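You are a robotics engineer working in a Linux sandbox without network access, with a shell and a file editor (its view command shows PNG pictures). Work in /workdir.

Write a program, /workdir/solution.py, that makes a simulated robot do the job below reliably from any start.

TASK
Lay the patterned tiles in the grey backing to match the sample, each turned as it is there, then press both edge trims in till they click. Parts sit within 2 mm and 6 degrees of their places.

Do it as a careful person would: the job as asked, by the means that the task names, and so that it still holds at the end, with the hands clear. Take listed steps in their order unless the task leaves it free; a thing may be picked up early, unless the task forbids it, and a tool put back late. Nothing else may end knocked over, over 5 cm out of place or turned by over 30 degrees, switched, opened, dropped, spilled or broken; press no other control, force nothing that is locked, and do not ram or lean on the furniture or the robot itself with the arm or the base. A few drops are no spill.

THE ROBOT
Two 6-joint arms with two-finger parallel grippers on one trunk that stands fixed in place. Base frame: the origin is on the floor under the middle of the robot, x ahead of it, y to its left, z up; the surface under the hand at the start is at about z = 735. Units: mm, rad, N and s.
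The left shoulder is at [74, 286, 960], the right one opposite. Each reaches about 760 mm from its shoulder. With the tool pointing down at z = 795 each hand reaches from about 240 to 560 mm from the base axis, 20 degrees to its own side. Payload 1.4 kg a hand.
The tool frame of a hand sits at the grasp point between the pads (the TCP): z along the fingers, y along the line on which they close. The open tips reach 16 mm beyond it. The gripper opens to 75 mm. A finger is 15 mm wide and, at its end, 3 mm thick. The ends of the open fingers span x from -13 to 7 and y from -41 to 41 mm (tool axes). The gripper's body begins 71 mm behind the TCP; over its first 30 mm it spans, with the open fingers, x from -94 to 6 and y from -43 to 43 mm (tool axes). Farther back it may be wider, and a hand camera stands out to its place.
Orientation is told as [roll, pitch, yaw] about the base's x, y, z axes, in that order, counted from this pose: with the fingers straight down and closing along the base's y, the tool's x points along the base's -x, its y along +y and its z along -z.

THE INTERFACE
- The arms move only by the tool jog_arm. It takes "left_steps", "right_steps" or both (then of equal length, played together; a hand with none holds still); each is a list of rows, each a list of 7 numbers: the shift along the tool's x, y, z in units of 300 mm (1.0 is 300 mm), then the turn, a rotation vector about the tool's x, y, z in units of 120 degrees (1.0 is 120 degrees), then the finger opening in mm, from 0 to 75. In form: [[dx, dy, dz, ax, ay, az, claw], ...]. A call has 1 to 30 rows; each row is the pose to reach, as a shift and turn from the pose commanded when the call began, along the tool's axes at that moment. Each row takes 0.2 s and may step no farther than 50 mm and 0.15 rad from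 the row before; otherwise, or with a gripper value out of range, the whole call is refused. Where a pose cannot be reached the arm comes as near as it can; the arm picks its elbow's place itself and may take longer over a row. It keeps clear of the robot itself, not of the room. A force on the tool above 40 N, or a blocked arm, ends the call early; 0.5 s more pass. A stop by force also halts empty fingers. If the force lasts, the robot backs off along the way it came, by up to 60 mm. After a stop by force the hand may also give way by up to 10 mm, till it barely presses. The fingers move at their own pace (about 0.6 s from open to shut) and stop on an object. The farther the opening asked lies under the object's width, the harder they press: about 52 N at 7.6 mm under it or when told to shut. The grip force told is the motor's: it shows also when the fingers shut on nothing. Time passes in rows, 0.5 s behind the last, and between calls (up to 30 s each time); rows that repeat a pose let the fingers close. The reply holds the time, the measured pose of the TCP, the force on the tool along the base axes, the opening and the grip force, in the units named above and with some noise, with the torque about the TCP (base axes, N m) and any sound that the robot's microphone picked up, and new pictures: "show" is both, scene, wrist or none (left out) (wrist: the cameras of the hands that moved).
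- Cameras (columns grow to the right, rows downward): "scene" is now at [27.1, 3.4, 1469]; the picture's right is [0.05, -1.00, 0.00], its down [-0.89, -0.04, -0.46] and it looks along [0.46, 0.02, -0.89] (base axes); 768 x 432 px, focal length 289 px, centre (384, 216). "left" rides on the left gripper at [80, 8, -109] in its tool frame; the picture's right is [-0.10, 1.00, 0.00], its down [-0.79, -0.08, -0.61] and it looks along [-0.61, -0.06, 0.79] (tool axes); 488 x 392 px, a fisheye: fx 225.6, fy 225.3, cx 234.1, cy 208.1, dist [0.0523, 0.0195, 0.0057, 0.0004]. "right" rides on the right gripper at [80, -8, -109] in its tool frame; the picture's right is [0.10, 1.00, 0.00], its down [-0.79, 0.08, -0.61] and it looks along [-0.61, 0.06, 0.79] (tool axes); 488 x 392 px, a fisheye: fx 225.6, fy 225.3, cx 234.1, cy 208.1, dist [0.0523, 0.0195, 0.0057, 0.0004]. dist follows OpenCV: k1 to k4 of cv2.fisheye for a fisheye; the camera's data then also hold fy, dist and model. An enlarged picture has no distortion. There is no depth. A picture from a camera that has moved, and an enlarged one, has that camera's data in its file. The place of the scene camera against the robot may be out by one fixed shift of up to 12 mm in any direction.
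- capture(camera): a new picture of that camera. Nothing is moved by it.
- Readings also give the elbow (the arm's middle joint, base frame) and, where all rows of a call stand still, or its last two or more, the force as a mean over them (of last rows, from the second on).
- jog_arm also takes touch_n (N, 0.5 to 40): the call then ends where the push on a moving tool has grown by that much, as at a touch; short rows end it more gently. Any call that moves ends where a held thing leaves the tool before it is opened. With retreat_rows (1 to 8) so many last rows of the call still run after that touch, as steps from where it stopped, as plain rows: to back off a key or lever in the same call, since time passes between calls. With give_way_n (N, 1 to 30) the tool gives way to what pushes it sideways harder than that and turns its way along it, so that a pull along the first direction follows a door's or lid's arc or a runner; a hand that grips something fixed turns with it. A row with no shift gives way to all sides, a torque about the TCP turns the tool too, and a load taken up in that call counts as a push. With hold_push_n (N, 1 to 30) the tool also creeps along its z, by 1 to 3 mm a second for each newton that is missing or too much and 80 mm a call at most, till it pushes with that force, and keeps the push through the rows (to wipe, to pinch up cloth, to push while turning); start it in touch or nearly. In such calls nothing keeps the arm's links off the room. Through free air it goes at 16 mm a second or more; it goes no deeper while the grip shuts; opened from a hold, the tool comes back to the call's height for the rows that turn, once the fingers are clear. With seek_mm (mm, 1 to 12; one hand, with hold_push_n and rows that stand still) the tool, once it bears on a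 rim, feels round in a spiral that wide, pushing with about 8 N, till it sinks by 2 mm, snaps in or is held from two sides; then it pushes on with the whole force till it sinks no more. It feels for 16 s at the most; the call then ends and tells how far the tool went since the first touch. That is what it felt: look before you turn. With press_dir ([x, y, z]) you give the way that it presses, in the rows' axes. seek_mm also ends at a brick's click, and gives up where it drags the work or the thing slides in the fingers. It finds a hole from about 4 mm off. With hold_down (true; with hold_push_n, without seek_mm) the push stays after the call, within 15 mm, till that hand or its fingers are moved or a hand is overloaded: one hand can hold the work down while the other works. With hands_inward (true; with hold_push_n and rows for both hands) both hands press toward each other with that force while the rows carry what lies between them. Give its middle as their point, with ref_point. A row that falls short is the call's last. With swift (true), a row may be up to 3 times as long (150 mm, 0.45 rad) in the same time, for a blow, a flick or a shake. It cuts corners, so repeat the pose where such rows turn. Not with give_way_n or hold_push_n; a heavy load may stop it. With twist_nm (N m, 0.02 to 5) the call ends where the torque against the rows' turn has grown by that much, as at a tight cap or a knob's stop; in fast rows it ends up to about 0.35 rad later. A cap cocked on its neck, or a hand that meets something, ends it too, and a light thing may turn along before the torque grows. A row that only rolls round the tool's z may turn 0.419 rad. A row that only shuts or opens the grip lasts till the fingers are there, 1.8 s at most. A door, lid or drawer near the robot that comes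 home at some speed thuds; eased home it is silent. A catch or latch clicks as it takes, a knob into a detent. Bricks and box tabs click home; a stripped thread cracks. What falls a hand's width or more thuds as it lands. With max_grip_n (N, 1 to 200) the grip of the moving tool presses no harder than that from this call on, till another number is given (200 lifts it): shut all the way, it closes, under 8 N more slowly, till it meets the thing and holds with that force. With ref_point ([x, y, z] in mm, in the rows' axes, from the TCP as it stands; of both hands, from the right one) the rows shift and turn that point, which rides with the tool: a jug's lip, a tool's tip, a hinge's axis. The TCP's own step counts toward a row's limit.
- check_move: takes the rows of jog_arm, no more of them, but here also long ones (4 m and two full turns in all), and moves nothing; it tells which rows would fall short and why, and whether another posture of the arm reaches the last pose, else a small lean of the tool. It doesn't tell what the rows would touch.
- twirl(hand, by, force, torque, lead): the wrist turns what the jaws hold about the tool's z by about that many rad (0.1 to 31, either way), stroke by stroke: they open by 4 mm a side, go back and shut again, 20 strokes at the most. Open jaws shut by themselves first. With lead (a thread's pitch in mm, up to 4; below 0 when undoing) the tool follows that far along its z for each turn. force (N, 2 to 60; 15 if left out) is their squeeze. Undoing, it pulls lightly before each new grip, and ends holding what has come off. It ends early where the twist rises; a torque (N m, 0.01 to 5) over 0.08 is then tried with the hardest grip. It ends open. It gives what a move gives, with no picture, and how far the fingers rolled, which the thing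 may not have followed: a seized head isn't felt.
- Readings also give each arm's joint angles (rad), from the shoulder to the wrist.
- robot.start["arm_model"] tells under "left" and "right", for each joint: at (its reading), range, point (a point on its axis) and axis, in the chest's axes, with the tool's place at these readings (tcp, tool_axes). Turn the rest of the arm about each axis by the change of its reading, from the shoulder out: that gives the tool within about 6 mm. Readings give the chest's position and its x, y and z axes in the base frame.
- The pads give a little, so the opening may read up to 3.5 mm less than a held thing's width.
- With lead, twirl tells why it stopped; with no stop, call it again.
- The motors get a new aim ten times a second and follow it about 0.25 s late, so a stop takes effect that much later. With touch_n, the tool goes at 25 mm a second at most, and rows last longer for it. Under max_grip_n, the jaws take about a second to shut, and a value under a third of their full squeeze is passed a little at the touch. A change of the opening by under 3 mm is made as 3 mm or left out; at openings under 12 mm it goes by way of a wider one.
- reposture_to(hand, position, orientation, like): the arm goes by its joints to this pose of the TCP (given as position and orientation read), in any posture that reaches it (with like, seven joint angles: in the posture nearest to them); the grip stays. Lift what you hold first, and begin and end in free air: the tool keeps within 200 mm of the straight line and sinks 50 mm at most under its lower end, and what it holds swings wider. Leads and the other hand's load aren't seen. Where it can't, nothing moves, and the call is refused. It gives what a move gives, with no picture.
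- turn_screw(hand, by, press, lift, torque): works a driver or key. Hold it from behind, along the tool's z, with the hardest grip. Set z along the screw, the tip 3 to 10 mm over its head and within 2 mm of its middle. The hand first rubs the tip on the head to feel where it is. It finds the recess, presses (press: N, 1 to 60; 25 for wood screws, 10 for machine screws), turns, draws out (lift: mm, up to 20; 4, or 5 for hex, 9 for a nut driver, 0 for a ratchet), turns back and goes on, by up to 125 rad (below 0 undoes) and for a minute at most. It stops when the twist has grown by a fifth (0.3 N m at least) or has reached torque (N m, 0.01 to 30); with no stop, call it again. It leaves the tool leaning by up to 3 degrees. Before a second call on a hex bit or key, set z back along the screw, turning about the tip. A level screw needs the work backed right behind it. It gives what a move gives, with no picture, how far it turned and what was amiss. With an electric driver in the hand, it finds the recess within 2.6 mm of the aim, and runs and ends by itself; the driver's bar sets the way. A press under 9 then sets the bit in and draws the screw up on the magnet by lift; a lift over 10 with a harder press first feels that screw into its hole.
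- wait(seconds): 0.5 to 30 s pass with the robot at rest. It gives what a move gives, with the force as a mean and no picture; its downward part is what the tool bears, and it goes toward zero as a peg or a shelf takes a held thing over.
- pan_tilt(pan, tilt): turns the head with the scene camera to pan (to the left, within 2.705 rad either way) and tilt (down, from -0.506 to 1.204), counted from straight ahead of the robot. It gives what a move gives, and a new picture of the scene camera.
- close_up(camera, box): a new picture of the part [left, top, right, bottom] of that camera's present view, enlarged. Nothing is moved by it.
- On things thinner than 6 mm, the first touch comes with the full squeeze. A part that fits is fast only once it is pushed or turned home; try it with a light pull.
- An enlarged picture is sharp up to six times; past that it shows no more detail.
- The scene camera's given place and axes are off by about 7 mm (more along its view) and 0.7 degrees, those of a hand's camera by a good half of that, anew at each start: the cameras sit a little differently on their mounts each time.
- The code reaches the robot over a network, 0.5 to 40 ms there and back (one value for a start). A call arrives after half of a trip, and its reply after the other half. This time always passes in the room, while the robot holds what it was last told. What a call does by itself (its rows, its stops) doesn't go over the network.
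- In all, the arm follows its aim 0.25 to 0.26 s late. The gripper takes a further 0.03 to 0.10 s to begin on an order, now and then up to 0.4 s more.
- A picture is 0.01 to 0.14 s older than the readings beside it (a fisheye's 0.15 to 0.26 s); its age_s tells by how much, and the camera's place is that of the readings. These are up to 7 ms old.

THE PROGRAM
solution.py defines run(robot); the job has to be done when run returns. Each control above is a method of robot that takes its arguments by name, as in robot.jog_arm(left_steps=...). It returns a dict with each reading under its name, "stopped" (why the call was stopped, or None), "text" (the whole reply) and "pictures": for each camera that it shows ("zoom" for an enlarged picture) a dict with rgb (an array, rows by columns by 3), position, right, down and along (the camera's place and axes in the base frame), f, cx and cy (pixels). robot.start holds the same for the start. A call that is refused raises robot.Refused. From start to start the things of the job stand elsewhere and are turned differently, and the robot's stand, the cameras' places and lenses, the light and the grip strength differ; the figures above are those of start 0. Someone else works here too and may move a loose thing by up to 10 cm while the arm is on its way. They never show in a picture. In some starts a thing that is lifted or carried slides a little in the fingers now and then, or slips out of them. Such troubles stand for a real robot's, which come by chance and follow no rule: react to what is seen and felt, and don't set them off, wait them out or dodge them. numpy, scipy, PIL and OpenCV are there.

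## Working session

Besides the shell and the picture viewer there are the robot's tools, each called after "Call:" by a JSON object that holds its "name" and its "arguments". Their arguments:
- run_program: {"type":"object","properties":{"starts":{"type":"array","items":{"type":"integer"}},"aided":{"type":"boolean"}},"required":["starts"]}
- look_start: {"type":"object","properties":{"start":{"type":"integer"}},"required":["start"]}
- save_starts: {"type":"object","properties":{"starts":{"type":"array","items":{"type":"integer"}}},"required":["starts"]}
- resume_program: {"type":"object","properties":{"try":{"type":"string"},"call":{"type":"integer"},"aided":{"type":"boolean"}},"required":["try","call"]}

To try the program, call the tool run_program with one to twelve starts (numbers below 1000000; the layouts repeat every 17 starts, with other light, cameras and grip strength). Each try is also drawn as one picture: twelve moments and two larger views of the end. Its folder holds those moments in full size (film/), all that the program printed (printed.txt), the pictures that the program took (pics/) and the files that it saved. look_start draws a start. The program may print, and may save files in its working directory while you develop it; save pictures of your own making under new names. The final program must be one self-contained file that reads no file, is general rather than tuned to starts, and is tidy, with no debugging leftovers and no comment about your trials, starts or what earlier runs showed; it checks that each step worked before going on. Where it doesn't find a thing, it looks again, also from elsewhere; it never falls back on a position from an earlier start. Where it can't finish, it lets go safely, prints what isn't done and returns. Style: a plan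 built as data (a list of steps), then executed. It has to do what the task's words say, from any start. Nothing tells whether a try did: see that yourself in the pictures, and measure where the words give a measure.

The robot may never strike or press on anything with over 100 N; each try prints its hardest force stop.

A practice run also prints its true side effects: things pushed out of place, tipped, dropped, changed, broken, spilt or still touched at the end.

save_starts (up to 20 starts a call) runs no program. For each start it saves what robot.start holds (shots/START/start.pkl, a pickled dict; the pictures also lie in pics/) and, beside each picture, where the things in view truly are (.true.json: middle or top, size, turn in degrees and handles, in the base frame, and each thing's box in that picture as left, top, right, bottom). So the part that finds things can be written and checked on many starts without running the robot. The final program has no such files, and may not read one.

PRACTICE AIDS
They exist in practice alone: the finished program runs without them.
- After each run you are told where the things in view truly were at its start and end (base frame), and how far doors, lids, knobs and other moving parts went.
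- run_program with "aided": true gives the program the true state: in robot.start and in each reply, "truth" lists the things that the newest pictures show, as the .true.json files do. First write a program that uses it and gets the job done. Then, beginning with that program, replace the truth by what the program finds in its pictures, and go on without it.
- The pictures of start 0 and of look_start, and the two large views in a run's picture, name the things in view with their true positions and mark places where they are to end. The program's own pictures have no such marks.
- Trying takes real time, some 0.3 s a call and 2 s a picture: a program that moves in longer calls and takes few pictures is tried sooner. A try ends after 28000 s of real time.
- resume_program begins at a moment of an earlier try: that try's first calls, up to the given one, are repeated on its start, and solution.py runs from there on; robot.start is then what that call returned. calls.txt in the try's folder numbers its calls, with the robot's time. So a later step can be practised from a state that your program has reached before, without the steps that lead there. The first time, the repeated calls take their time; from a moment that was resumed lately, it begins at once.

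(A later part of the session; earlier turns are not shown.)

```bash
cd /workdir; cat /tmp/t18.py; echo ------; cat /tmp/t19.py; echo -----; cat dev/p2.py; echo ----; cat dev/ed.py
```

```text
exec(open('dev/lib.py').read())
from multiprocessing import Pool
cv2.setNumThreads(1)
def one(a):
    run,n=a
    p,tool,mount,sc,ld=look(run,n)
    if p.bend is None or sc.sample is None: return []
    eye=tool@mount; plane=inv(eye)
    ranges=[np.clip(eye[axis,3]+np.array([-330,330]),-half,half) for axis,half in enumerate((290,490))]
    free=p.masked(plane@sc.sample,SAMPLE_PIECES); o=[]
    for kind,frame,sure in search_tiles(p,plane,*ranges,free,[FACE_DOWN]):
        t,seen=face_tints(p,frame); w=(t[:,0]-t[:,2])[seen]; f=eye@frame
        o.append((run,n,bool(sure),f[:3,3].round().tolist(),round(tilt(f)/DEG),round(float(w.mean()),2),round(float(w.std()),3),round(float(norm(frame[:3,3])))))
    return o or [None]
if __name__=='__main__':
    jobs=[]
    runs=sorted(x.split('/')[-2] for x in _g.glob('runs/0[23]*/trace.pkl'))
    for run in runs:
        ns=[int(l.split()[0]) for l in open(f'runs/{run}/log.txt') if ' scan ' in l]
        L=[l[0] for l in pickle.load(open(f'runs/{run}/trace.pkl','rb'))[0]]
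        ns=[n for n in ns if n in L]
        if run=='034_start122': ns=[n for n in ns if 560<n<616]
        elif run=='020_start71': ns=[n for n in ns if 414<n<470]
        else: ns=ns[::2][:25]
        jobs+=[(run,n) for n in ns]
    t=time.time()
    def safe(a):
        try: return one(a)
        except Exception as e: return []
    with Pool(4) as P: R=sum(P.map(safe,jobs),[])
    print(len(jobs),len(R),time.time()-t)
    R=[r for r in R if r]
    pos=[r for r in R if r[0] in('034_start122','020_start71') and norm(np.array(r[3][:2])-(-32,197))<20]
    print(len(pos),sum(r[2] for r in pos)); 
    neg=[r for r in R if r not in pos and r[2] and not (abs(r[3][0])<52 and abs(r[3][1])<125)]; print('neg',len(neg),sum(r[2] for r in neg)); [print(r) for r in neg[:: max(1,len(neg)//25)]]
------
src=open('dev/p2.py').read(); exec(src[:src.index("if __name__")])
for s in (0,1,3,5,7,8,10):
    j,b=mk(s)
    for side in SIDES:
      for pitch in (0,-30):
        t=time.time(); j.planner.tried.clear(); ih=inv(hand(0,0,-4,0,pitch*DEG))
        place,grip=j.planner.flip(side,ih); g=place@inv(ih); k=place@grip
        print(s,side,pitch,'%.1fs'%(time.time()-t),place[:3,3]+b,'giver z',g[:3,2],'x',g[:3,0],'taker z',k[:3,2],'x',k[:3,0],'%.2f %.2f'%(j.arms[side].room(g),j.arms[OTHER[side]].room(k)))
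-----
exec(open('/workdir/dev/lib.py').read())
W=[('blue',3),('yellow',1),('green',1),('yellow',2),('blue',2),('yellow',3),('blue',1),('green',3),('blue',0),('yellow',0)]
class R: pass
def mk(s):
    r=R(); r.start=pickle.load(open(f'shots/{s}/start.pkl','rb')); j=Job(r)
    TT=truth(s); b=np.array([t for t in TT if 'backing' in t['name']][0]['centre'])*[1,1,0]+[0,0,765]
    for a in j.arms.values(): a.base=pose(-b)
    T0=truth(11); sc=j.scene; sc.wanted=W; sc.sample=EASEL
    sc.loose=[Part(t['name'].split()[0],flat(*(np.array(t['centre'])-[365,25,761]),(t['yaw']+90*('blue' in t['name']))*DEG)) for t in T0 if 'patterned' in t['name']]
    tr=[Part('trim',flat(*(np.array(t['centre'])-b)[:2],3,wrap((t['yaw']+90)*DEG,np.pi))) for t in TT if 'trim' in t['name']]
    if len(tr)<2: tr=[Part('trim',flat(x,0,3)) for x in(130,175)]
    sc.loose+=tr
    return j,b
def ang(g): 
    return '%s%d'%(g.side[0],round((np.pi-tilt(g.frame))/DEG))
if __name__=='__main__':
  for s in(0,1,2,3,4,5,6,7,8,9,10):
    j,b=mk(s); sc=j.scene; o=[]; t0=time.time()
    for cell in(0,5,1,6,2,7,3,8,4,9):
        j.planner.tried.clear()
        while cell not in sc.laid:
            m=j.planner.tile_move(cell); sc.loose.remove(m.tile)
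            if m.spot is None: sc.laid.add(m.cell)
            else: sc.loose.append(Part(m.tile.kind,m.spot))
            o.append('%d:%s%s'%(m.cell,ang(m.grip),'' if m.spot is None else '>%s'%m.spot[:2,3]))
    t1=time.time()
    for slot in(0,1):
        j.planner.tried.clear()
        m=j.planner.trim_move(slot); sc.loose.remove(m.trim); sc.slotted.add(slot)
        g=j.planner.touch('p',flat(SLOTS[slot],0,15.5),TOUCH_GRIPS,PRESSING,m.grip.side)
        o.append('| %s'%np.round(j.planner.entry_costs(m.grip.side,mouth(slot,m.place),hand(0,45,-8.5,-QUARTER,-10*DEG)),2)+' x%.0f %s h%.0f lean%s off%.0f press %s'%(m.trim.frame[0,3],m.grip.side[0],heading(m.place)/DEG,((m.place@m.grip.frame)[:2,2]/-DEG).round(),carry(m.grip.frame,(0,0,16))[1],ang(g)))
    o.append('push:'+' '.join(''.join(ang(j.planner.touch(str((c,q)),spun(flat(*CELLS[c],9),q)@pose(-X*30),PUSH_GRIPS,TOUCHING,'left')) for q in range(4)) for c in (0,4,5,9)))
    if 0: pass
    print(s,b[:2],'%.1f %.1f'%(t1-t0,time.time()-t1),' '.join(o))
    o=[]
    for name,L,base in(('F',FIRST_VIEWS,1),('Sa',SAMPLE_VIEWS,0),('Su',SURVEY_VIEWS,0),('Se',SEARCH_VIEWS,0),('C',CHECK_VIEWS,0)):
      for side in SIDES:
        a=j.arms[side]; q=[]
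        for v in L:
            T=view(side,*v); T=a.base@T if base else T; T2=a.within_reach(T)
            q.append('X' if a.room(T2)<0 else 'S' if sc.near_sample(carry(T2,HAND_POINTS)) else '%.0f'%norm((T2-T)[:3,3]))
        o.append(name+side[0]+':'+','.join(q))
    print('     ',' '.join(o))
----
import os
def _p(f): return '/workdir/'+f if '/' in f else '/workdir/src/'+f
def sub(f,a,b):
    f=_p(f); s=open(f).read(); assert s.count(a)==1,(f,a,s.count(a)); open(f,'w').write(s.replace(a,b))
def cut(f,a,b,new):
    f=_p(f); s=open(f).read(); assert s.count(a)==1,(f,a,s.count(a)); i=s.index(a); j=s.index(b,i+1) if b else len(s); open(f,'w').write(s[:i]+new+s[j:])
```

```bash
cd /workdir; cat src/h_job.py | sed -n 1,400p
```

```text
# ---------------------------------------------------------------- looking about

CLEAR = 32.0
PARKED = (230.0, 420.0, 985.0)
KIT_HEIGHT = 765.0
EASEL = pose((280, 0, 73), turn(-Y * 50 * DEG))

# Where the left hand goes to look: x, y, z of its fingertips, yaw and pitch in degrees.  The right one mirrors it.
FIRST_VIEWS = [(335, 80, 975), (420, 140, 975, 0, -20), (400, -20, 975, 0, -20), (300, 260, 975, -40)]
SAMPLE_VIEWS = [(10, 20, 190, 0, -50), (70, 20, 170, 0, -60), (40, 80, 170, -15, -50), (-40, 40, 220, 0, -45)]
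SURVEY_VIEWS = [(-40, 60, 135), (-60, 50, 115, 40), (-40, 150, 95, -80), (0, 215, 135), (120, 90, 135, -75, -15)]
SEARCH_VIEWS = [(x, y, 135, yaw) for yaw in (-75, 0) for x in (-130, 10, 150) for y in (60, 290)]
CHECK_VIEWS = [(20, 20, 90), (0, 70, 80, -60), (-20, 40, 110, 30)]


def view(side, x, y, z, yaw=0, pitch=0):
    return hand(x, y * SIDES[side], z, yaw * SIDES[side] * DEG, pitch * DEG)


# The arm that missed or lost a part, and the pose that the part last had.
Loss = namedtuple("Loss", "side frame")
TILE_HOLDS, TRIM_HOLDS = {"edges": (46.5, 53)}, {"tongue": (3, 8), "head": (8, 15), "flanks": (15, 24)}


@dataclass
class Load:
    """What an arm carries: the part as it lay, its pose in the tool's frame, its move and how often that failed."""
    arm: Arm
    part: Part
    in_hand: np.ndarray
    move: tuple
    setbacks: int = 0

    @property
    def frame(self):
        return self.arm.tool @ self.in_hand

    @property
    def depth(self):
        """How far the fingertips reach below the part's upper face."""
        return -finger_ends(inv(self.in_hand), self.arm.gap)[:, 2].min()

    @property
    def hold(self):
        """What of the part is between the fingers, going by their gap; None if they are empty."""
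        holds = TRIM_HOLDS if self.part.kind == "trim" else TILE_HOLDS
        return next((name for name, (least, most) in holds.items() if least <= self.arm.gap < most), None)


class Lookout:
    """Takes the arms about, one at a time, and keeps the scene up to date with their cameras."""

    def __init__(self, robot):
        self.arms = {side: Arm(robot, side) for side in SIDES}
        self.scene = Scene()
        self.planner = Planner(self.arms, self.scene)
        self.out, self.load, self.lost = list(SIDES), None, None

    def travel(self, arm, goal, height=CLEAR, opening=None, pace=24):
        """Rise, cross over all that is on the board, and come down at the goal."""
        rise, over = (raised(frame, max(0.0, height + TIP - frame[2, 3])) for frame in (arm.tool, goal))
        if rise[2, 3] > arm.tool[2, 3] + 3:
            arm.move(arm.within_reach(rise), pace=min(12, pace))
        arm.move(*([arm.within_reach(over)] if over[2, 3] > goal[2, 3] + 3 else []), goal, pace=pace, opening=opening)

    def park(self, side):
        arm = self.arms[side]
        self.travel(arm, arm.base @ view(side, *PARKED), 60, OPEN)
        self.out.remove(side)

    def use(self, side):
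        """This arm, with the other one out of its way."""
        for other in set(self.out) - {side}:
            self.park(other)
        self.out = [side]
        return self.arms[side]

    def visit(self, side, frame):
        """Take a hand to a viewpoint, or as near to it as it reaches; None where it cannot go."""
        arm = self.arms[side]
        frame = arm.within_reach(frame)
        if arm.room(frame) < 0 or self.scene.near_sample(carry(frame, HAND_POINTS)):
            return None
        self.use(side)
        try:
            self.travel(arm, frame, 60, OPEN)
        except OutOfReach:
            return None
        return arm

    def unhidden(self, arm, picture):
        """The picture's mask without the loose parts on the backing, the load and the other hand."""
        things = [(part.frame, part.bodies) for part in self.scene.loose if self.scene.on_backing(part.frame, 30)]
        things += [(self.load.frame, self.load.part.bodies)] if self.load else []
        things += [(self.arms[side].tool, hand_bodies(self.arms[side].gap)) for side in self.out if side != arm.side]
        free = picture.free
        for frame, bodies in things:
            free = picture.masked(inv(arm.eye) @ frame, bodies, 3, free)
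        return free

    def glimpse_backing(self, arm, picture, guess):
        """The backing's fit, if it is about at the guess."""
        fit = fit_backing(picture, inv(arm.eye) @ guess, self.scene.fitted(), self.unhidden(arm, picture))
        return fit if fit.support > 0.72 and fit.count > 100 else None

    def see_backing(self, arm, guess):
        fit = self.glimpse_backing(arm, arm.look(), guess)
        if fit is None:
            raise Trouble("the backing is not where it was")
        return arm.eye @ fit.frame

    def track_backing(self, arm, picture):
        """Where this arm finds the backing, wherever it has got to; the sighting also teaches the arm."""
        scene = self.scene
        fit = self.glimpse_backing(arm, picture, scene.kit)
        if fit is None:
            fit = search_backing(picture, inv(scene.kit) @ arm.eye, (-210, 210), (-290, 290),
                                 np.arange(-30, 31, 3) * DEG, scene.fitted(), self.unhidden(arm, picture))
        if fit is None:
            return None
        seen = arm.eye @ fit.frame
        shift = untwist(inv(scene.kit) @ seen)
        if len(arm.sightings) > 3 and (norm(shift[:2]) > 15 or abs(shift[5]) > 3 * DEG):
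            scene.kit = flat(*seen[:2, 3], 0, heading(seen))
        else:
            arm.learn(fit, scene.kit)
        return arm.eye @ fit.frame

    def find_backing(self, arm):
        kit = self.track_backing(arm, arm.look())
        if kit is None:
            raise Trouble("the backing is not to be seen from here")
        return kit

    def scan(self, arm):
        """Note the loose parts that this hand's camera shows."""
        scene, picture = self.scene, arm.look()
        kit = self.track_backing(arm, picture)
        eye = arm.eye if kit is None else scene.kit @ inv(kit) @ arm.eye
        missing, plane = scene.missing(), inv(eye)
        ranges = [np.clip(eye[axis, 3] + np.array([-330, 330]), -half, half) for axis, half in enumerate((290, 490))]
        free = picture.masked(plane @ scene.sample, SAMPLE_PIECES)
        if set(missing) - {"trim"}:
            for kind, frame, sure in search_tiles(picture, plane, *ranges, free):
                if self.lost and kind in missing and not scene.known(Part(kind, eye @ frame)):
                    seen = self.see_tile(arm, kind, arm.eye @ frame, 12)
                    frame, sure = (frame, False) if seen is None else (inv(arm.eye) @ seen, True)
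                elif tilt(eye @ frame) > 20 * DEG:
                    continue
                if sure and -32 < (eye @ frame)[2, 3] < 30 and norm(frame[:3, 3]) < 420:
                    scene.note(Part(kind, eye @ frame))
        if self.lost and set(scene.missing()) - {"trim"}:
            for kind, frame, sure in search_tiles(picture, plane, *ranges, free, [FACE_DOWN]):
                if sure and not scene.on_backing(eye @ frame, -30) and norm(frame[:3, 3]) < 350:
                    scene.note(Part(kind, eye @ frame))
        if "trim" in missing and self.lost:
            if (frame := self.spot_trim(picture, plane, Part("trim", self.lost.frame), (60, 100))) is not None:
                scene.note(Part("trim", frame, stray=True))
        if "trim" in scene.missing():
            free = picture.masked(plane @ scene.kit, [BACKING_BODY], 0, free)
            for frame in search_trims(picture, plane @ pose(Z * (BOARD_Z + TRIM_HEIGHT)), *ranges, free):
                scene.note(Part("trim", eye @ frame, stray=self.lost is not None))

    def spot_trim(self, picture, plane, trim, spread):
        """Where a stray trim is; `plane` is the scene's pose in the camera's frame."""
        scene, kit = self.scene, plane @ self.scene.kit
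        guess = inv(scene.kit) @ scene.resting(trim.frame, trim.lying)
        board = carry(flat(*guess[:2, 3], BOARD_Z, heading(guess)), lattice((spread[0] + 45, 1), (240, 4), (0, 1)))
        free = picture.masked(plane @ scene.sample, SAMPLE_PIECES, 3, picture.masked(kit, [BACKING_BODY], 2))
        for other in set(scene.loose) - {trim}:
            free = picture.masked(plane @ other.frame, other.bodies, 2, free)
        board = board[picture.in_view(kit, board, free) & (board[:, 0] > BOARD_FRONT + 3)]
        frame = fit_fallen_trim(picture, kit, np.r_[scene.marks(), board], guess, spread)
        return None if frame is None else scene.resting(scene.kit @ frame, trim.lying)

    def search(self):
        """Look for the parts that are missing: first where one was lost, then all over the board."""
        views = [(side, view(side, *place)) for side in SIDES for place in SEARCH_VIEWS]
        if self.lost:
            side, (x, y) = self.lost.side, self.lost.frame[:2, 3]
            views[:0] = [(side, view(side, x, y * SIDES[side], 120, yaw)) for yaw in (-75, 0, 40)]
        for side, frame in views:
            if not self.scene.missing():
                self.lost = None
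                break
            if arm := self.visit(side, frame):
                self.scan(arm)

    def miss(self, arm, part, why):
        """Strike a part that is not where it was thought to be."""
        self.scene.loose = [other for other in self.scene.loose if other is not part]
        self.lost = Loss(arm.side, part.frame)
        raise Trouble(why)

    def see_tile(self, arm, kind, guess, spread):
        """A tile's pose from an enlarged picture; None if it is not within `spread` of the guess."""
        picture = arm.look_at(guess[:3, 3], 42 + spread)
        fit = refit_tile(picture, kind, inv(arm.eye) @ guess, inv(arm.eye) @ levelled(guess), spread)
        known = fit.support > 0.9 or fit.support > 0.7 and shows(picture, kind, fit.frame, 0.25)
        return arm.eye @ fit.frame if known else None

    def see_trim(self, arm, trim, spread):
        """Note where a trim is, and return its pose as this arm finds it; None if it is not within `spread`."""
        scene, picture = self.scene, arm.look()
        kit = self.track_backing(arm, picture)
        board = np.eye(4) if kit is None else kit @ inv(scene.kit)
        plane = inv(arm.eye) @ board
        if scene.along_slot(trim.frame) is not None:
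            frame = trim.frame
        elif trim.stray:
            frame = self.spot_trim(picture, plane, trim, spread)
        else:
            fit = fit_trim(picture, plane @ trim.frame, spread)
            frame = scene.resting(inv(plane) @ fit.frame) if shows_trim(picture, fit) else None
        if frame is None:
            return None
        trim.frame = frame
        return board @ frame

    def locate(self, side):
        """Find the fingers and the backing with one hand's camera."""
        arm = self.arms[side]
        for height, place in itertools.product((0, -40, 40), FIRST_VIEWS):
            if self.visit(side, arm.base @ view(side, *place)) and arm.find_fingers():
                eye = raised(inv(arm.base) @ arm.eye, -KIT_HEIGHT - height)
                if fit := search_backing(arm.look(), eye, (150, 750), (-400, 500), np.arange(-90, 90, 3) * DEG):
                    return arm.learn(fit, self.scene.kit)
        raise Trouble(f"the {side} camera does not find the backing")

    def read_sample(self, side):
        """Read each tile's colour and turn off the sample."""
        for place in SAMPLE_VIEWS:
            if arm := self.visit(side, self.scene.kit @ view(side, *place)):
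                picture = arm.look()
                frame = search_sample(picture, inv(arm.eye) @ self.scene.kit @ EASEL)
                faces = [] if frame is None else [read_face(picture, frame @ flat(x, y, 0)) for x, y in CELLS]
                if faces and min(score for _, _, score in faces) > 0.75:
                    self.scene.sample, self.scene.wanted = arm.eye @ frame, [face[:2] for face in faces]
                    return
        raise Trouble("the sample cannot be read")

    def survey(self, side):
        """Look at the backing and the parts from several sides, which also shows how the arm is out of true."""
        for place in SURVEY_VIEWS:
            if arm := self.visit(side, self.scene.kit @ view(side, *place)):
                self.scan(arm)
        if len(self.arms[side].sightings) < 4:
            raise Trouble(f"the {side} camera has seen too little of the backing")

    def find_parts(self):
        self.search()
        if missing := self.scene.missing():
            raise Trouble("not found: " + ", ".join(missing.elements()))


# ---------------------------------------------------------------- the work

TILE_CORNERS = lattice((TILE_HALF, 2 * TILE_HALF), (TILE_HALF, 2 * TILE_HALF), (0, 1))
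FIRM_PUSH, HARDEST_PUSH = 27.0, 34.0


def dip(corner):
    """The next aim for the tongue's near corner: down, or sideways while the tongue rests on the slot's edge."""
    x, _, z = corner
    if x > -2.4 and z < 0.2:
        return -4.2, 132.5, z - 0.6, 1.0
    return -3.4 if z < 1.5 else -2.3, 132.5, max(z - 3.2, -4.5), 1.0


# A trim's way into its slot.  Given the tongue's near corner, `aim` tells where that corner goes next and how
# much of the lean is left; given that corner, the tongue under the grip and the far corner, `done` tells when to go on.
Stage = namedtuple("Stage", "aim done")
OVER_SLOT = np.array([-1.5, 132.0, 4.0])
ENTRY = [
    Stage(dip, lambda near, held, far: near[2] < -2.8),
    Stage(lambda near: (-3.2, 137.5, -4.5, 0.55), lambda near, held, far: near[1] > 133.8),
    Stage(lambda near: (-3.2, 137.0, -6.0, 0.25), lambda near, held, far: far[2] < 2.5),
    Stage(lambda near: (-3.2, 136.5, -8.5, 0.0), lambda near, held, far: held[2] < -3.5 and far[2] < -2.5),
]


def corner_misses(frame, goal):
    """How far the corners of a tile's top are from where they would be at the goal, along the goal's axes."""
    return carry(inv(goal) @ frame, TILE_CORNERS) - TILE_CORNERS


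def seated(picture, kind, seat):
    """Whether the picture shows a tile of this kind at its seat, turned the right way."""
    fit = picture.fit(seat, TILE_FINE[kind], (3, 2, 1.2), belief((3, 3, 0.3), (0.005, 0.005, 0.1)))
    return fit.support > 0.7 and shows(picture, kind, seat, 0.4) and np.abs(corner_misses(fit.frame, seat)).max() < 2


def push_line(seat, lying):
    """Where the fingertips start and end their push on the highest side of a tile that rides on a rib."""
    lines = []
    for frame in (spun(seat, quarter) for quarter in range(4)):
        corners = sorted(carry(inv(frame) @ lying, TILE_CORNERS), key=lambda corner: corner[0])[:2]
        (x_a, _, z_a), (x_b, _, z_b) = sorted(corners, key=lambda corner: corner[1])
        y = np.clip(6 * (x_a - x_b), -14, 14)
        start, end = (frame @ pose((x, y, 1)) for x in (min(x_a, x_b) - 4.5, 1.2 - TILE_HALF))
        lines.append((z_a + z_b - (x_a + x_b) / 2, start, end))
    return max(lines, key=lambda line: line[0])[1:]


class Job(Lookout):
    """The steps that handle the parts."""

    def close_on(self, arm, part, frame, move, opening, squeeze):
        """Shut the fingers on a part that this arm has seen at `frame`, and lift it."""
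        arm.grip(opening, squeeze)
        load = Load(arm, part, squared(inv(arm.tool) @ frame), move)
        if load.hold is None and part.kind == "trim" and not part.lying:
            part.frame, part.stray, part.lying = self.scene.resting(part.frame, True), True, True
            raise Trouble("the trim is not standing")
        if load.hold is None:
            self.miss(arm, part, f"the fingers did not get hold of the {part.kind} part")
        if part.kind == "trim":
            assumed, part.lying = trim_section(part.lying)[1], load.hold == "flanks"
            load.in_hand = load.in_hand @ pose(Z * max(0.0, trim_section(part.lying)[1] - assumed))
        self.scene.loose.remove(part)
        self.load = load
        arm.move(arm.within_reach(raised(arm.tool, 35)), pace=7)

    def let_go(self, opening):
        arm, self.load = self.load.arm, None
        arm.grip(opening)

    def get_round(self, arm, tile, frame, grip):
        """Bring the open fingers round a tile, looking on the way; the tile's pose as this arm then sees it."""
        for height, spread in ((28, 16), (10, 6), (0, 4), (0, 3), (0, 3), (0, 3)):
            if height < 28:
                arm.move(frame @ pose(Z * height) @ grip, pace=7)
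                arm.settle(frame @ pose(Z * height) @ grip, 0.6 + height / 8)
            frame = self.see_tile(arm, tile.kind, frame, spread)
            if frame is None:
                self.miss(arm, tile, f"the {tile.kind} tile is not where it was")
            error = untwist(inv(frame @ grip) @ arm.tool)
            if norm(error[3:]) > 15 * DEG:
                tile.frame = frame
                raise Trouble(f"the {tile.kind} tile does not lie as it seemed to")
            if norm(error[:2]) < 2 and abs(error[2]) < 0.8 and norm(error[3:]) < 1.5 * DEG:
                return frame
        raise Trouble(f"the fingers do not get round the {tile.kind} tile")

    def take_tile(self, move):
        tile, (side, grip) = move.tile, move.grip
        arm, frame = self.use(side), levelled(tile.frame) if tilt(tile.frame) < 6 * DEG else tile.frame
        self.travel(arm, raised(frame @ grip, 28), opening=TILE_OPENING)
        self.close_on(arm, tile, self.get_round(arm, tile, frame, grip), move, 40, 25)

    @contextmanager
    def second_hand(self, opening):
        """The other arm, for taking over the load; afterwards the hand that is left without it opens and leaves."""
        load, taker = self.load, self.arms[OTHER[self.load.arm.side]]
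        self.out.append(taker.side)
        try:
            yield taker
        finally:
            free = taker if self.load is load else load.arm
            free.grip(opening)
            free.move(free.within_reach(free.tool @ pose(-Z * 45)), pace=8)
            self.park(free.side)

    def turn_over(self):
        """Hold a face-down tile on edge, and take it with the other hand from the side of its pattern."""
        load, giver = self.load, self.load.arm
        place, grip = self.planner.flip(giver.side, load.in_hand)
        self.travel(giver, place @ inv(load.in_hand), 100, pace=12)
        with self.second_hand(TILE_OPENING) as taker:
            self.travel(taker, load.frame @ pose(-Z * 30) @ grip, 100, TILE_OPENING, 12)
            picture, face = taker.look(), load.frame @ FAR_FACE
            sightings = search_tiles(picture, inv(taker.eye) @ face, (-70, 70), (-70, 70), picture.free)
            if not sightings:
                raise Trouble("the tile shows no pattern to the other hand")
            tile = Part(sightings[0][0], taker.eye @ sightings[0][1])
            quarter = round(heading(inv(face) @ tile.frame) / QUARTER)
            frame = self.get_round(taker, tile, tile.frame, inv(spun(FAR_FACE, quarter)) @ grip)
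            taker.grip(40, 25)
            if (taken := Load(taker, Part(tile.kind, load.part.frame), squared(inv(taker.tool) @ frame), None)).hold:
                self.load = taken

    def see_held_tile(self):
        """Measure how the tile lies between the fingers."""
        load, arm = self.load, self.load.arm
        guess = squared(load.in_hand)
        picture = arm.look_at(carry(arm.tool, guess[:3, 3]), 48)
        fit = fit_held_tile(picture, load.part.kind, inv(arm.mount) @ guess, np.argmax(np.abs(guess[1, :3])))
        if fit.support < 0.6:
            raise Trouble("the tile is not to be seen between the fingers")
        load.in_hand = arm.mount @ fit.frame

    def put_tile(self, cell):
        """Hold the tile just over its cell, with the fingertips above its neighbours, and let it drop in."""
        load, arm, seat = self.load, self.load.arm, self.scene.seat(cell)
        self.travel(arm, raised(self.scene.kit @ seat, 22) @ inv(load.in_hand))
        self.see_held_tile()
        kit = self.find_backing(arm)
        if norm((kit @ seat - load.frame)[:2, 3]) > 12:
```

```bash
cd /workdir; cat src/h_job.py | sed -n 400,730p; cat src/i_plan.py
```

```text
        if norm((kit @ seat - load.frame)[:2, 3]) > 12:
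            self.travel(arm, raised(kit @ seat, 22) @ inv(load.in_hand))
            kit = self.find_backing(arm)
        for attempt in range(7):
            goal = raised(seat, max(RIB_TOP + 0.8, load.depth + 1.5))
            if attempt == 0:
                arm.move(raised(kit @ goal, 1.5) @ inv(load.in_hand), pace=6)
            arm.settle(kit @ goal @ inv(load.in_hand), 0.45)
            self.see_held_tile()
            kit = self.see_backing(arm, kit)
            misses = np.abs(corner_misses(load.frame, kit @ goal))
            if misses[:, :2].max() < 0.75 + 0.08 * attempt and misses[:, 2].max() < 1.5:
                break
        else:
            raise Trouble("the tile does not come to rest over its cell")
        self.let_go(57)
        self.scene.fill(cell)
        arm.move(raised(arm.tool, 18), pace=7)
        arm.grip(OPEN)
        self.inspect(arm, cell)

    def inspect(self, arm, cell):
        """Look closely at a cell's tile: the doubt about it ends if it lies flat there, else it gets a push."""
        scene, seat, kind = self.scene, self.scene.seat(cell), self.scene.wanted[cell][0]
        kit = self.find_backing(arm)
        frame = self.see_tile(arm, kind, kit @ seat, 9)
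        if frame is None or not scene.near_seat(cell, inv(kit) @ frame):
            scene.laid.remove(cell)
            scene.doubtful.remove(cell)
            self.miss(arm, Part(kind, kit @ seat), f"the {kind} tile is not in its cell")
        misses = corner_misses(frame, kit @ seat)
        if np.abs(misses[:, :2]).max() < 1.8 and misses[:, 2].max() < 2.2:
            scene.doubtful.remove(cell)
        else:
            self.shove(f"push tile {cell + 1}", *push_line(flat(*CELLS[cell], TILE_THICK), inv(kit) @ frame))

    def reach_for(self, topic, frame, grips, opening, lifts=TOUCHING):
        """Bring the fingertips over a pose in the backing's frame; the arm and the grip that do it."""
        side, grip = self.planner.touch(topic, self.scene.kit @ frame, grips, lifts, self.out[0])
        arm = self.use(side)
        self.travel(arm, raised(self.scene.kit @ frame @ grip, 20), opening=opening)
        return arm, grip

    def shove(self, topic, start, end, most_lead=14):
        """Push with the shut fingertips between two poses in the backing's frame; the arm that did it."""
        arm, grip = self.reach_for(topic, start, PUSH_GRIPS, 0)
        kit = self.find_backing(arm)
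        for height in (6, 0):
            arm.move(raised(kit @ start @ grip, height), pace=5)
            arm.settle(raised(kit @ start @ grip, height), 0.5 + height / 10)
            kit = self.see_backing(arm, kit)
        arm.settle(kit @ start @ grip, 0.5)
        arm.edge(kit @ end @ grip, pace=1.5)
        arm.settle(kit @ end @ grip, most_lead / 28, most_lead)
        arm.relax()
        arm.move(raised(kit @ start @ grip, 10), pace=5)
        return arm

    def clear_doubts(self):
        """Inspect and push the doubtful tiles till each is seen to lie flat in its cell."""
        for cell in sorted(self.scene.doubtful):
            for _ in range(4):
                if cell in self.scene.doubtful:
                    arm, _ = self.reach_for(f"look at tile {cell + 1}", self.scene.seat(cell), TOUCH_GRIPS, OPEN)
                    self.inspect(arm, cell)
        if self.scene.doubtful:
            raise Trouble("a tile does not go into its cell")

    def set_down(self, frame):
        """Let go of the load just over this pose on the board."""
        load, arm = self.load, self.load.arm
        self.travel(arm, raised(frame, 22) @ inv(load.in_hand))
        kit = self.track_backing(arm, arm.look())
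        goal = raised(frame if kit is None else kit @ inv(self.scene.kit) @ frame, 2.5) @ inv(load.in_hand)
        arm.move(raised(goal, 4), pace=6)
        arm.move(goal, pace=4)
        self.let_go(arm.gap + 13)
        self.scene.loose.append(Part(load.part.kind, frame))

    def lay_tile(self, cell):
        """Fill one cell of the backing as the sample shows it."""
        for _ in range(12):
            if self.load is None:
                self.search()
                self.clear_doubts()
                if cell in self.scene.laid:
                    return
                self.take_tile(self.planner.tile_move(cell))
            move = self.load.move
            if move is None or self.load.setbacks > 2:
                self.put_back()
            elif move.cell is None:
                self.turn_over()
            elif move.spot is None:
                self.put_tile(move.cell)
            else:
                self.set_down(move.spot)
        raise Trouble("no tile gets to the cell")

    def check_tiles(self):
        """See that every cell shows what the sample shows, and lay anew what does not."""
        scene, unseen = self.scene, set(range(len(CELLS)))
        for cell in sorted(unseen - scene.laid):
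            self.lay_tile(cell)
        for side, place in itertools.product(sorted(SIDES, key=lambda side: side not in self.out), CHECK_VIEWS):
            if unseen and (arm := self.visit(side, scene.kit @ view(side, *place))):
                picture = arm.look()
                kit = self.track_backing(arm, picture)
                for cell in list(unseen) if kit is not None else ():
                    if seated(picture, scene.wanted[cell][0], inv(arm.eye) @ kit @ scene.seat(cell)):
                        unseen.remove(cell)
        scene.doubtful = unseen
        self.clear_doubts()

    def take_trim(self, move):
        """Find the trim's near end from above, look again from just over it, and grip it."""
        trim, place, (side, grip) = move
        arm, trim.frame = self.use(side), place
        for shift in (25, 85, -55, 145):
            self.travel(arm, arm.within_reach(raised(place @ pose(Y * shift) @ grip, 45)), opening=OPEN)
            if (frame := self.see_trim(arm, trim, (14, 120))) is not None:
                arm.move(raised(frame @ grip, 16), pace=8, opening=self.scene.opening_for(trim))
                arm.settle(raised(frame @ grip, 16), 1.6)
                frame = self.see_trim(arm, trim, (4, 5))
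                break
        if frame is None:
            self.miss(arm, trim, "the trim is not where it was")
        arm.move(frame @ grip, pace=8)
        arm.settle(frame @ grip, 2.2 if trim.lying else 0.7)
        for either in self.arms.values():
            either.clicks = 0
        self.close_on(arm, trim, frame, None if trim.lying else move, 0, 200)

    def make_room(self, trim):
        """Push one corner of the backing a little away from a trim that has fallen close beside it."""
        x, y, _ = np.copysign(1, carry(inv(self.scene.kit), trim.frame[:3, 3]))
        start = spun(flat(x * (BACKING_HALF[0] + 5), y * (6 - BACKING_HALF[1]), -5), 1 + x)
        self.find_backing(self.shove("push the backing", start, start @ pose(X * 25), 60))

    def hand_over(self, face):
        """Turn the held trim by a quarter: the other hand takes it by one of its sides, unless that is the tongue."""
        load, giver = self.load, self.load.arm
        place, trim, grip = self.planner.meeting(giver.side, load.in_hand, load.part, face)
        self.travel(giver, place @ inv(load.in_hand), 55, pace=9)
        goal = inv(self.find_backing(giver)) @ load.frame @ turned_over(load.part, face) @ grip
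        with self.second_hand(45) as taker:
            self.travel(taker, self.scene.kit @ goal @ pose(-Z * 45), 60, 45)
            for short in (18, 0):
                tool = self.find_backing(taker) @ goal @ pose(-Z * short)
                taker.move(tool, pace=6)
                taker.settle(tool, 0.7 + short / 10)
            taker.grip(0)
            if (taken := Load(taker, trim, inv(grip), None)).hold in ("head", "flanks"):
                self.load = taken

    def level_trim(self, slot):
        """Press the trim on the flat tiles, so that it is known again how it lies in the fingers."""
        load, arm = self.load, self.load.arm
        rest = beside(slot, load.frame)

        def tool(kit, height):
            return raised(kit @ rest, height) @ inv(load.in_hand)

        self.travel(arm, tool(self.scene.kit, 12), CLEAR + 3, pace=9)
        kit = self.find_backing(arm)
        arm.move(tool(kit, 9), pace=6)
        arm.settle(tool(kit, 9), 1.0)
        for _ in range(9):
            if arm.lead[2] > -9:
                arm.edge(tool(kit, (inv(kit @ rest) @ load.frame)[2, 3] - 4))
        kit = self.see_backing(arm, kit)
        seen = inv(kit) @ load.frame
        load.in_hand = inv(arm.tool) @ kit @ flat(*seen[:2, 3], rest[2, 3], heading(seen))
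        arm.relax()

    def fetch_trim(self, slot):
        """Get a trim by its head, level in the fingers; one held otherwise is stood on the tiles and taken anew."""
        faces = itertools.cycle((1, -1))
        for _ in range(12):
            load = self.load
            if load is None:
                self.search()
                move = self.planner.trim_move(slot)
                if self.planner.hemmed_in(move):
                    self.make_room(move.trim)
                else:
                    self.take_trim(move)
            elif load.hold is None:
                raise Trouble("the trim has slipped out")
            elif load.hold != "head":
                self.hand_over(next(faces))
            else:
                self.level_trim(slot if load.move else 0)
                if load.move and load.setbacks < 4 and 3.5 < load.depth < (6.7 if load.part.stray else 11.5):
                    return
                self.let_go(25)
                self.scene.loose.append(Part("trim", self.scene.resting(load.frame), stray=True))
                load.arm.move(raised(load.arm.tool, 25), pace=8)
        raise Trouble("the trim cannot be got by its head")

    def see_held_trim(self):
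        """Hold the trim's near end over the board, and measure how far along its length it is held."""
        load, arm = self.load, self.load.arm
        self.travel(arm, arm.within_reach(raised(load.frame @ pose(Y * 60), 14) @ inv(load.in_hand)), pace=9)
        picture, guess = arm.look(), inv(arm.mount) @ load.in_hand
        for spread in (14, 40):
            fit = fit_held_trim(picture, guess, spread)
            if shows_trim(picture, fit):
                load.in_hand = load.in_hand @ pose(Y * (inv(guess) @ fit.frame)[1, 3])
                return

    def tongue(self, groove, lean):
        """The held trim's lower edge in a slot's frame: at its near end, under the grip and at its far end."""
        stations = (TRIM_HALF[1], inv(self.load.in_hand)[1, 3], -TRIM_HALF[1])
        edge = [(-TONGUE_HALF * lean, y, -TRIM_HEIGHT) for y in stations]
        return carry(inv(groove) @ self.load.frame, edge) * (lean, 1, 1)

    def enter_slot(self, slot):
        """Dip one corner of the tongue into the slot, slide it to the slot's end, and lower the rest."""
        load, arm, scene = self.load, self.load.arm, self.scene
        groove = mouth(slot, load.frame)
        lean = self.planner.trim_lean(arm.side, scene.kit @ groove, inv(load.in_hand))

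        def tool(kit, *corner):
            return entering(kit @ groove, lean, *corner) @ inv(load.in_hand)

        self.travel(arm, raised(tool(scene.kit, *OVER_SLOT), 14), pace=9)
        kit = self.find_backing(arm)
        for _ in range(4):
            arm.move(tool(kit, *OVER_SLOT), pace=6)
            arm.settle(tool(kit, *OVER_SLOT), 1.0)
            kit = self.see_backing(arm, kit)
            points = self.tongue(kit @ groove, lean)
            if np.all(np.abs(points[0] - OVER_SLOT) < (1.2, 1.5, 2.0)):
                break
        for _ in range(16):
            stages = [stage for stage in ENTRY if not stage.done(*points)]
            if ENTRY[-1] not in stages or norm(arm.lead) > 32 - 3 * len(stages):
                break
            arm.edge(tool(kit, *stages[0].aim(points[0])), pace=3)
            kit = self.see_backing(arm, kit)
            points = self.tongue(kit @ groove, lean)
        if not ENTRY[-1].done(*points):
            raise Trouble("the trim did not go into its slot")
        self.push(arm, arm.tool, FIRM_PUSH)
        if not arm.clicks and self.tongue(self.see_backing(arm, kit) @ groove, lean)[1, 2] > -5.3:
            raise Trouble("the trim is only part way in its slot")

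    def push(self, arm, touch, limit):
        """Press down from a light touch, some newtons more at a time, till there is a click or the limit is reached."""
        clicks, depth = arm.clicks, max(10.0, -arm.lead[2] + 3)
        while arm.clicks == clicks and arm.force[2] < limit and depth < 125:
            arm.bear(raised(touch, -depth))
            if arm.tool[2, 3] < touch[2, 3] - 10:
                raise Trouble("the fingers slid off the trim")
            depth += np.clip(4 * depth / max(arm.force[2], 1), 3, 12)
        arm.relax()

    def insert_trim(self, slot):
        """Set a trim in one of the backing's slots and press it down with the hand that holds it."""
        if not (self.load and self.clicked):
            self.fetch_trim(slot)
            self.see_held_trim()
            self.enter_slot(slot)
        arm = self.load.arm
        self.let_go(15)
        self.scene.slotted.add(slot)
        arm.move(raised(arm.tool, 25), pace=8)

    def press_trim(self, slot):
        """Press on the middle of a trim with the shut fingertips, harder than a hand that holds it can."""
        top = flat(SLOTS[slot], 0, TRIM_RESTING)
        arm, grip = self.reach_for("press the trim", top, TOUCH_GRIPS, 0, PRESSING)
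        kit = self.find_backing(arm)
        arm.move(raised(kit @ top @ grip, 4), pace=5)
        arm.settle(raised(kit @ top @ grip, 3), 0.7)
        touch = self.see_backing(arm, kit) @ top @ grip
        arm.settle(raised(touch, 1), 0.7)
        self.push(arm, touch, HARDEST_PUSH)
        arm.move(raised(arm.tool, 20), pace=8)

    def click_trim(self, slot):
        """See to it that a trim has clicked; one that will not is taken up and set in anew."""
        scene = self.scene
        if slot not in scene.slotted:
            self.insert_trim(slot)
        for _ in range(2):
            if not self.clicked:
                self.press_trim(slot)
        if not self.clicked:
            scene.slotted.remove(slot)
            scene.loose.append(Part("trim", scene.resting(scene.kit @ pose(X * SLOTS[slot])), stray=True))
            raise Trouble("the trim did not click")

    @property
    def clicked(self):
        """Whether a click has been heard since the last trim was taken."""
        return any(arm.clicks for arm in self.arms.values())

    def recover(self):
        """Ease off, see whether the load is still there, and get clear of the board."""
        for arm in (self.arms[side] for side in self.out):
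            arm.relax()
            if self.load and self.load.hold is None:
                self.lost, self.load = Loss(self.load.arm.side, self.load.frame), None
            if self.load and self.load.part.kind == "trim" and arm.clicks:
                continue
            if self.load is None:
                arm.grip(min(OPEN, max(arm.opening, arm.gap + 8 * (arm.gap > arm.opening + 2))))
            arm.move(arm.within_reach(raised(arm.tool, max(5.0, 50 + TIP - arm.tool[2, 3]))), pace=8)
        if self.load:
            self.load.setbacks += 1
            self.use(self.load.arm.side)

    def put_back(self):
        """Set down what is still in a hand."""
        if load := self.load:
            self.set_down(self.planner.resting_place(load.arm.side, load.part, load.in_hand))

    def withdraw(self):
        """Take the empty hands away."""
        if self.load:
            self.let_go(OPEN)
        for side in list(self.out):
            self.park(side)


# ---------------------------------------------------------------- the plan

Step = namedtuple("Step", "title action arguments tries")

PLAN = [
    Step("find the backing with the left camera", Job.locate, ("left",), 2),
    Step("read the sample", Job.read_sample, ("left",), 2),
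    Step("survey the left side", Job.survey, ("left",), 3),
    Step("find the backing with the right camera", Job.locate, ("right",), 2),
    Step("survey the right side", Job.survey, ("right",), 3),
    Step("find all parts", Job.find_parts, (), 3),
    *(Step(f"lay the tile in row {row + 1}, column {column + 1}", Job.lay_tile, (5 * row + column,), 10)
      for column in range(5) for row in range(2)),
    Step("check the tiles", Job.check_tiles, (), 6),
    Step("press the near trim into its slot", Job.insert_trim, (0,), 12),
    Step("make the near trim click", Job.click_trim, (0,), 8),
    Step("press the far trim into its slot", Job.insert_trim, (1,), 12),
    Step("make the far trim click", Job.click_trim, (1,), 8),
    Step("check the finished panel", Job.check_tiles, (), 3),
]
GIVING_UP = [Step("get clear", Job.recover, (), 2), Step("put back what is held", Job.put_back, (), 3)]
WITHDRAW = Step("take the hands away", Job.withdraw, (), 4)


def perform(job, step, refused):
    """Try a step till it works; whether it did."""
    job.planner.tried.clear()
    for attempt in range(step.tries):
        try:
            if attempt:
                job.recover()
            step.action(job, *step.arguments)
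            return True
        except (Trouble, refused) as trouble:
            print(f"{step.title}: {trouble}")
    return False


def run(robot):
    job, undone = Job(robot), list(PLAN)
    while undone and perform(job, undone[0], robot.Refused):
        undone.pop(0)
    for step in GIVING_UP if undone else ():
        perform(job, step, robot.Refused)
    if not perform(job, WITHDRAW, robot.Refused):
        undone.append(WITHDRAW)
    if undone:
        print("Not done: " + "; ".join(step.title for step in undone))
    else:
        print("The tiles are laid and both trims have clicked home.")
```

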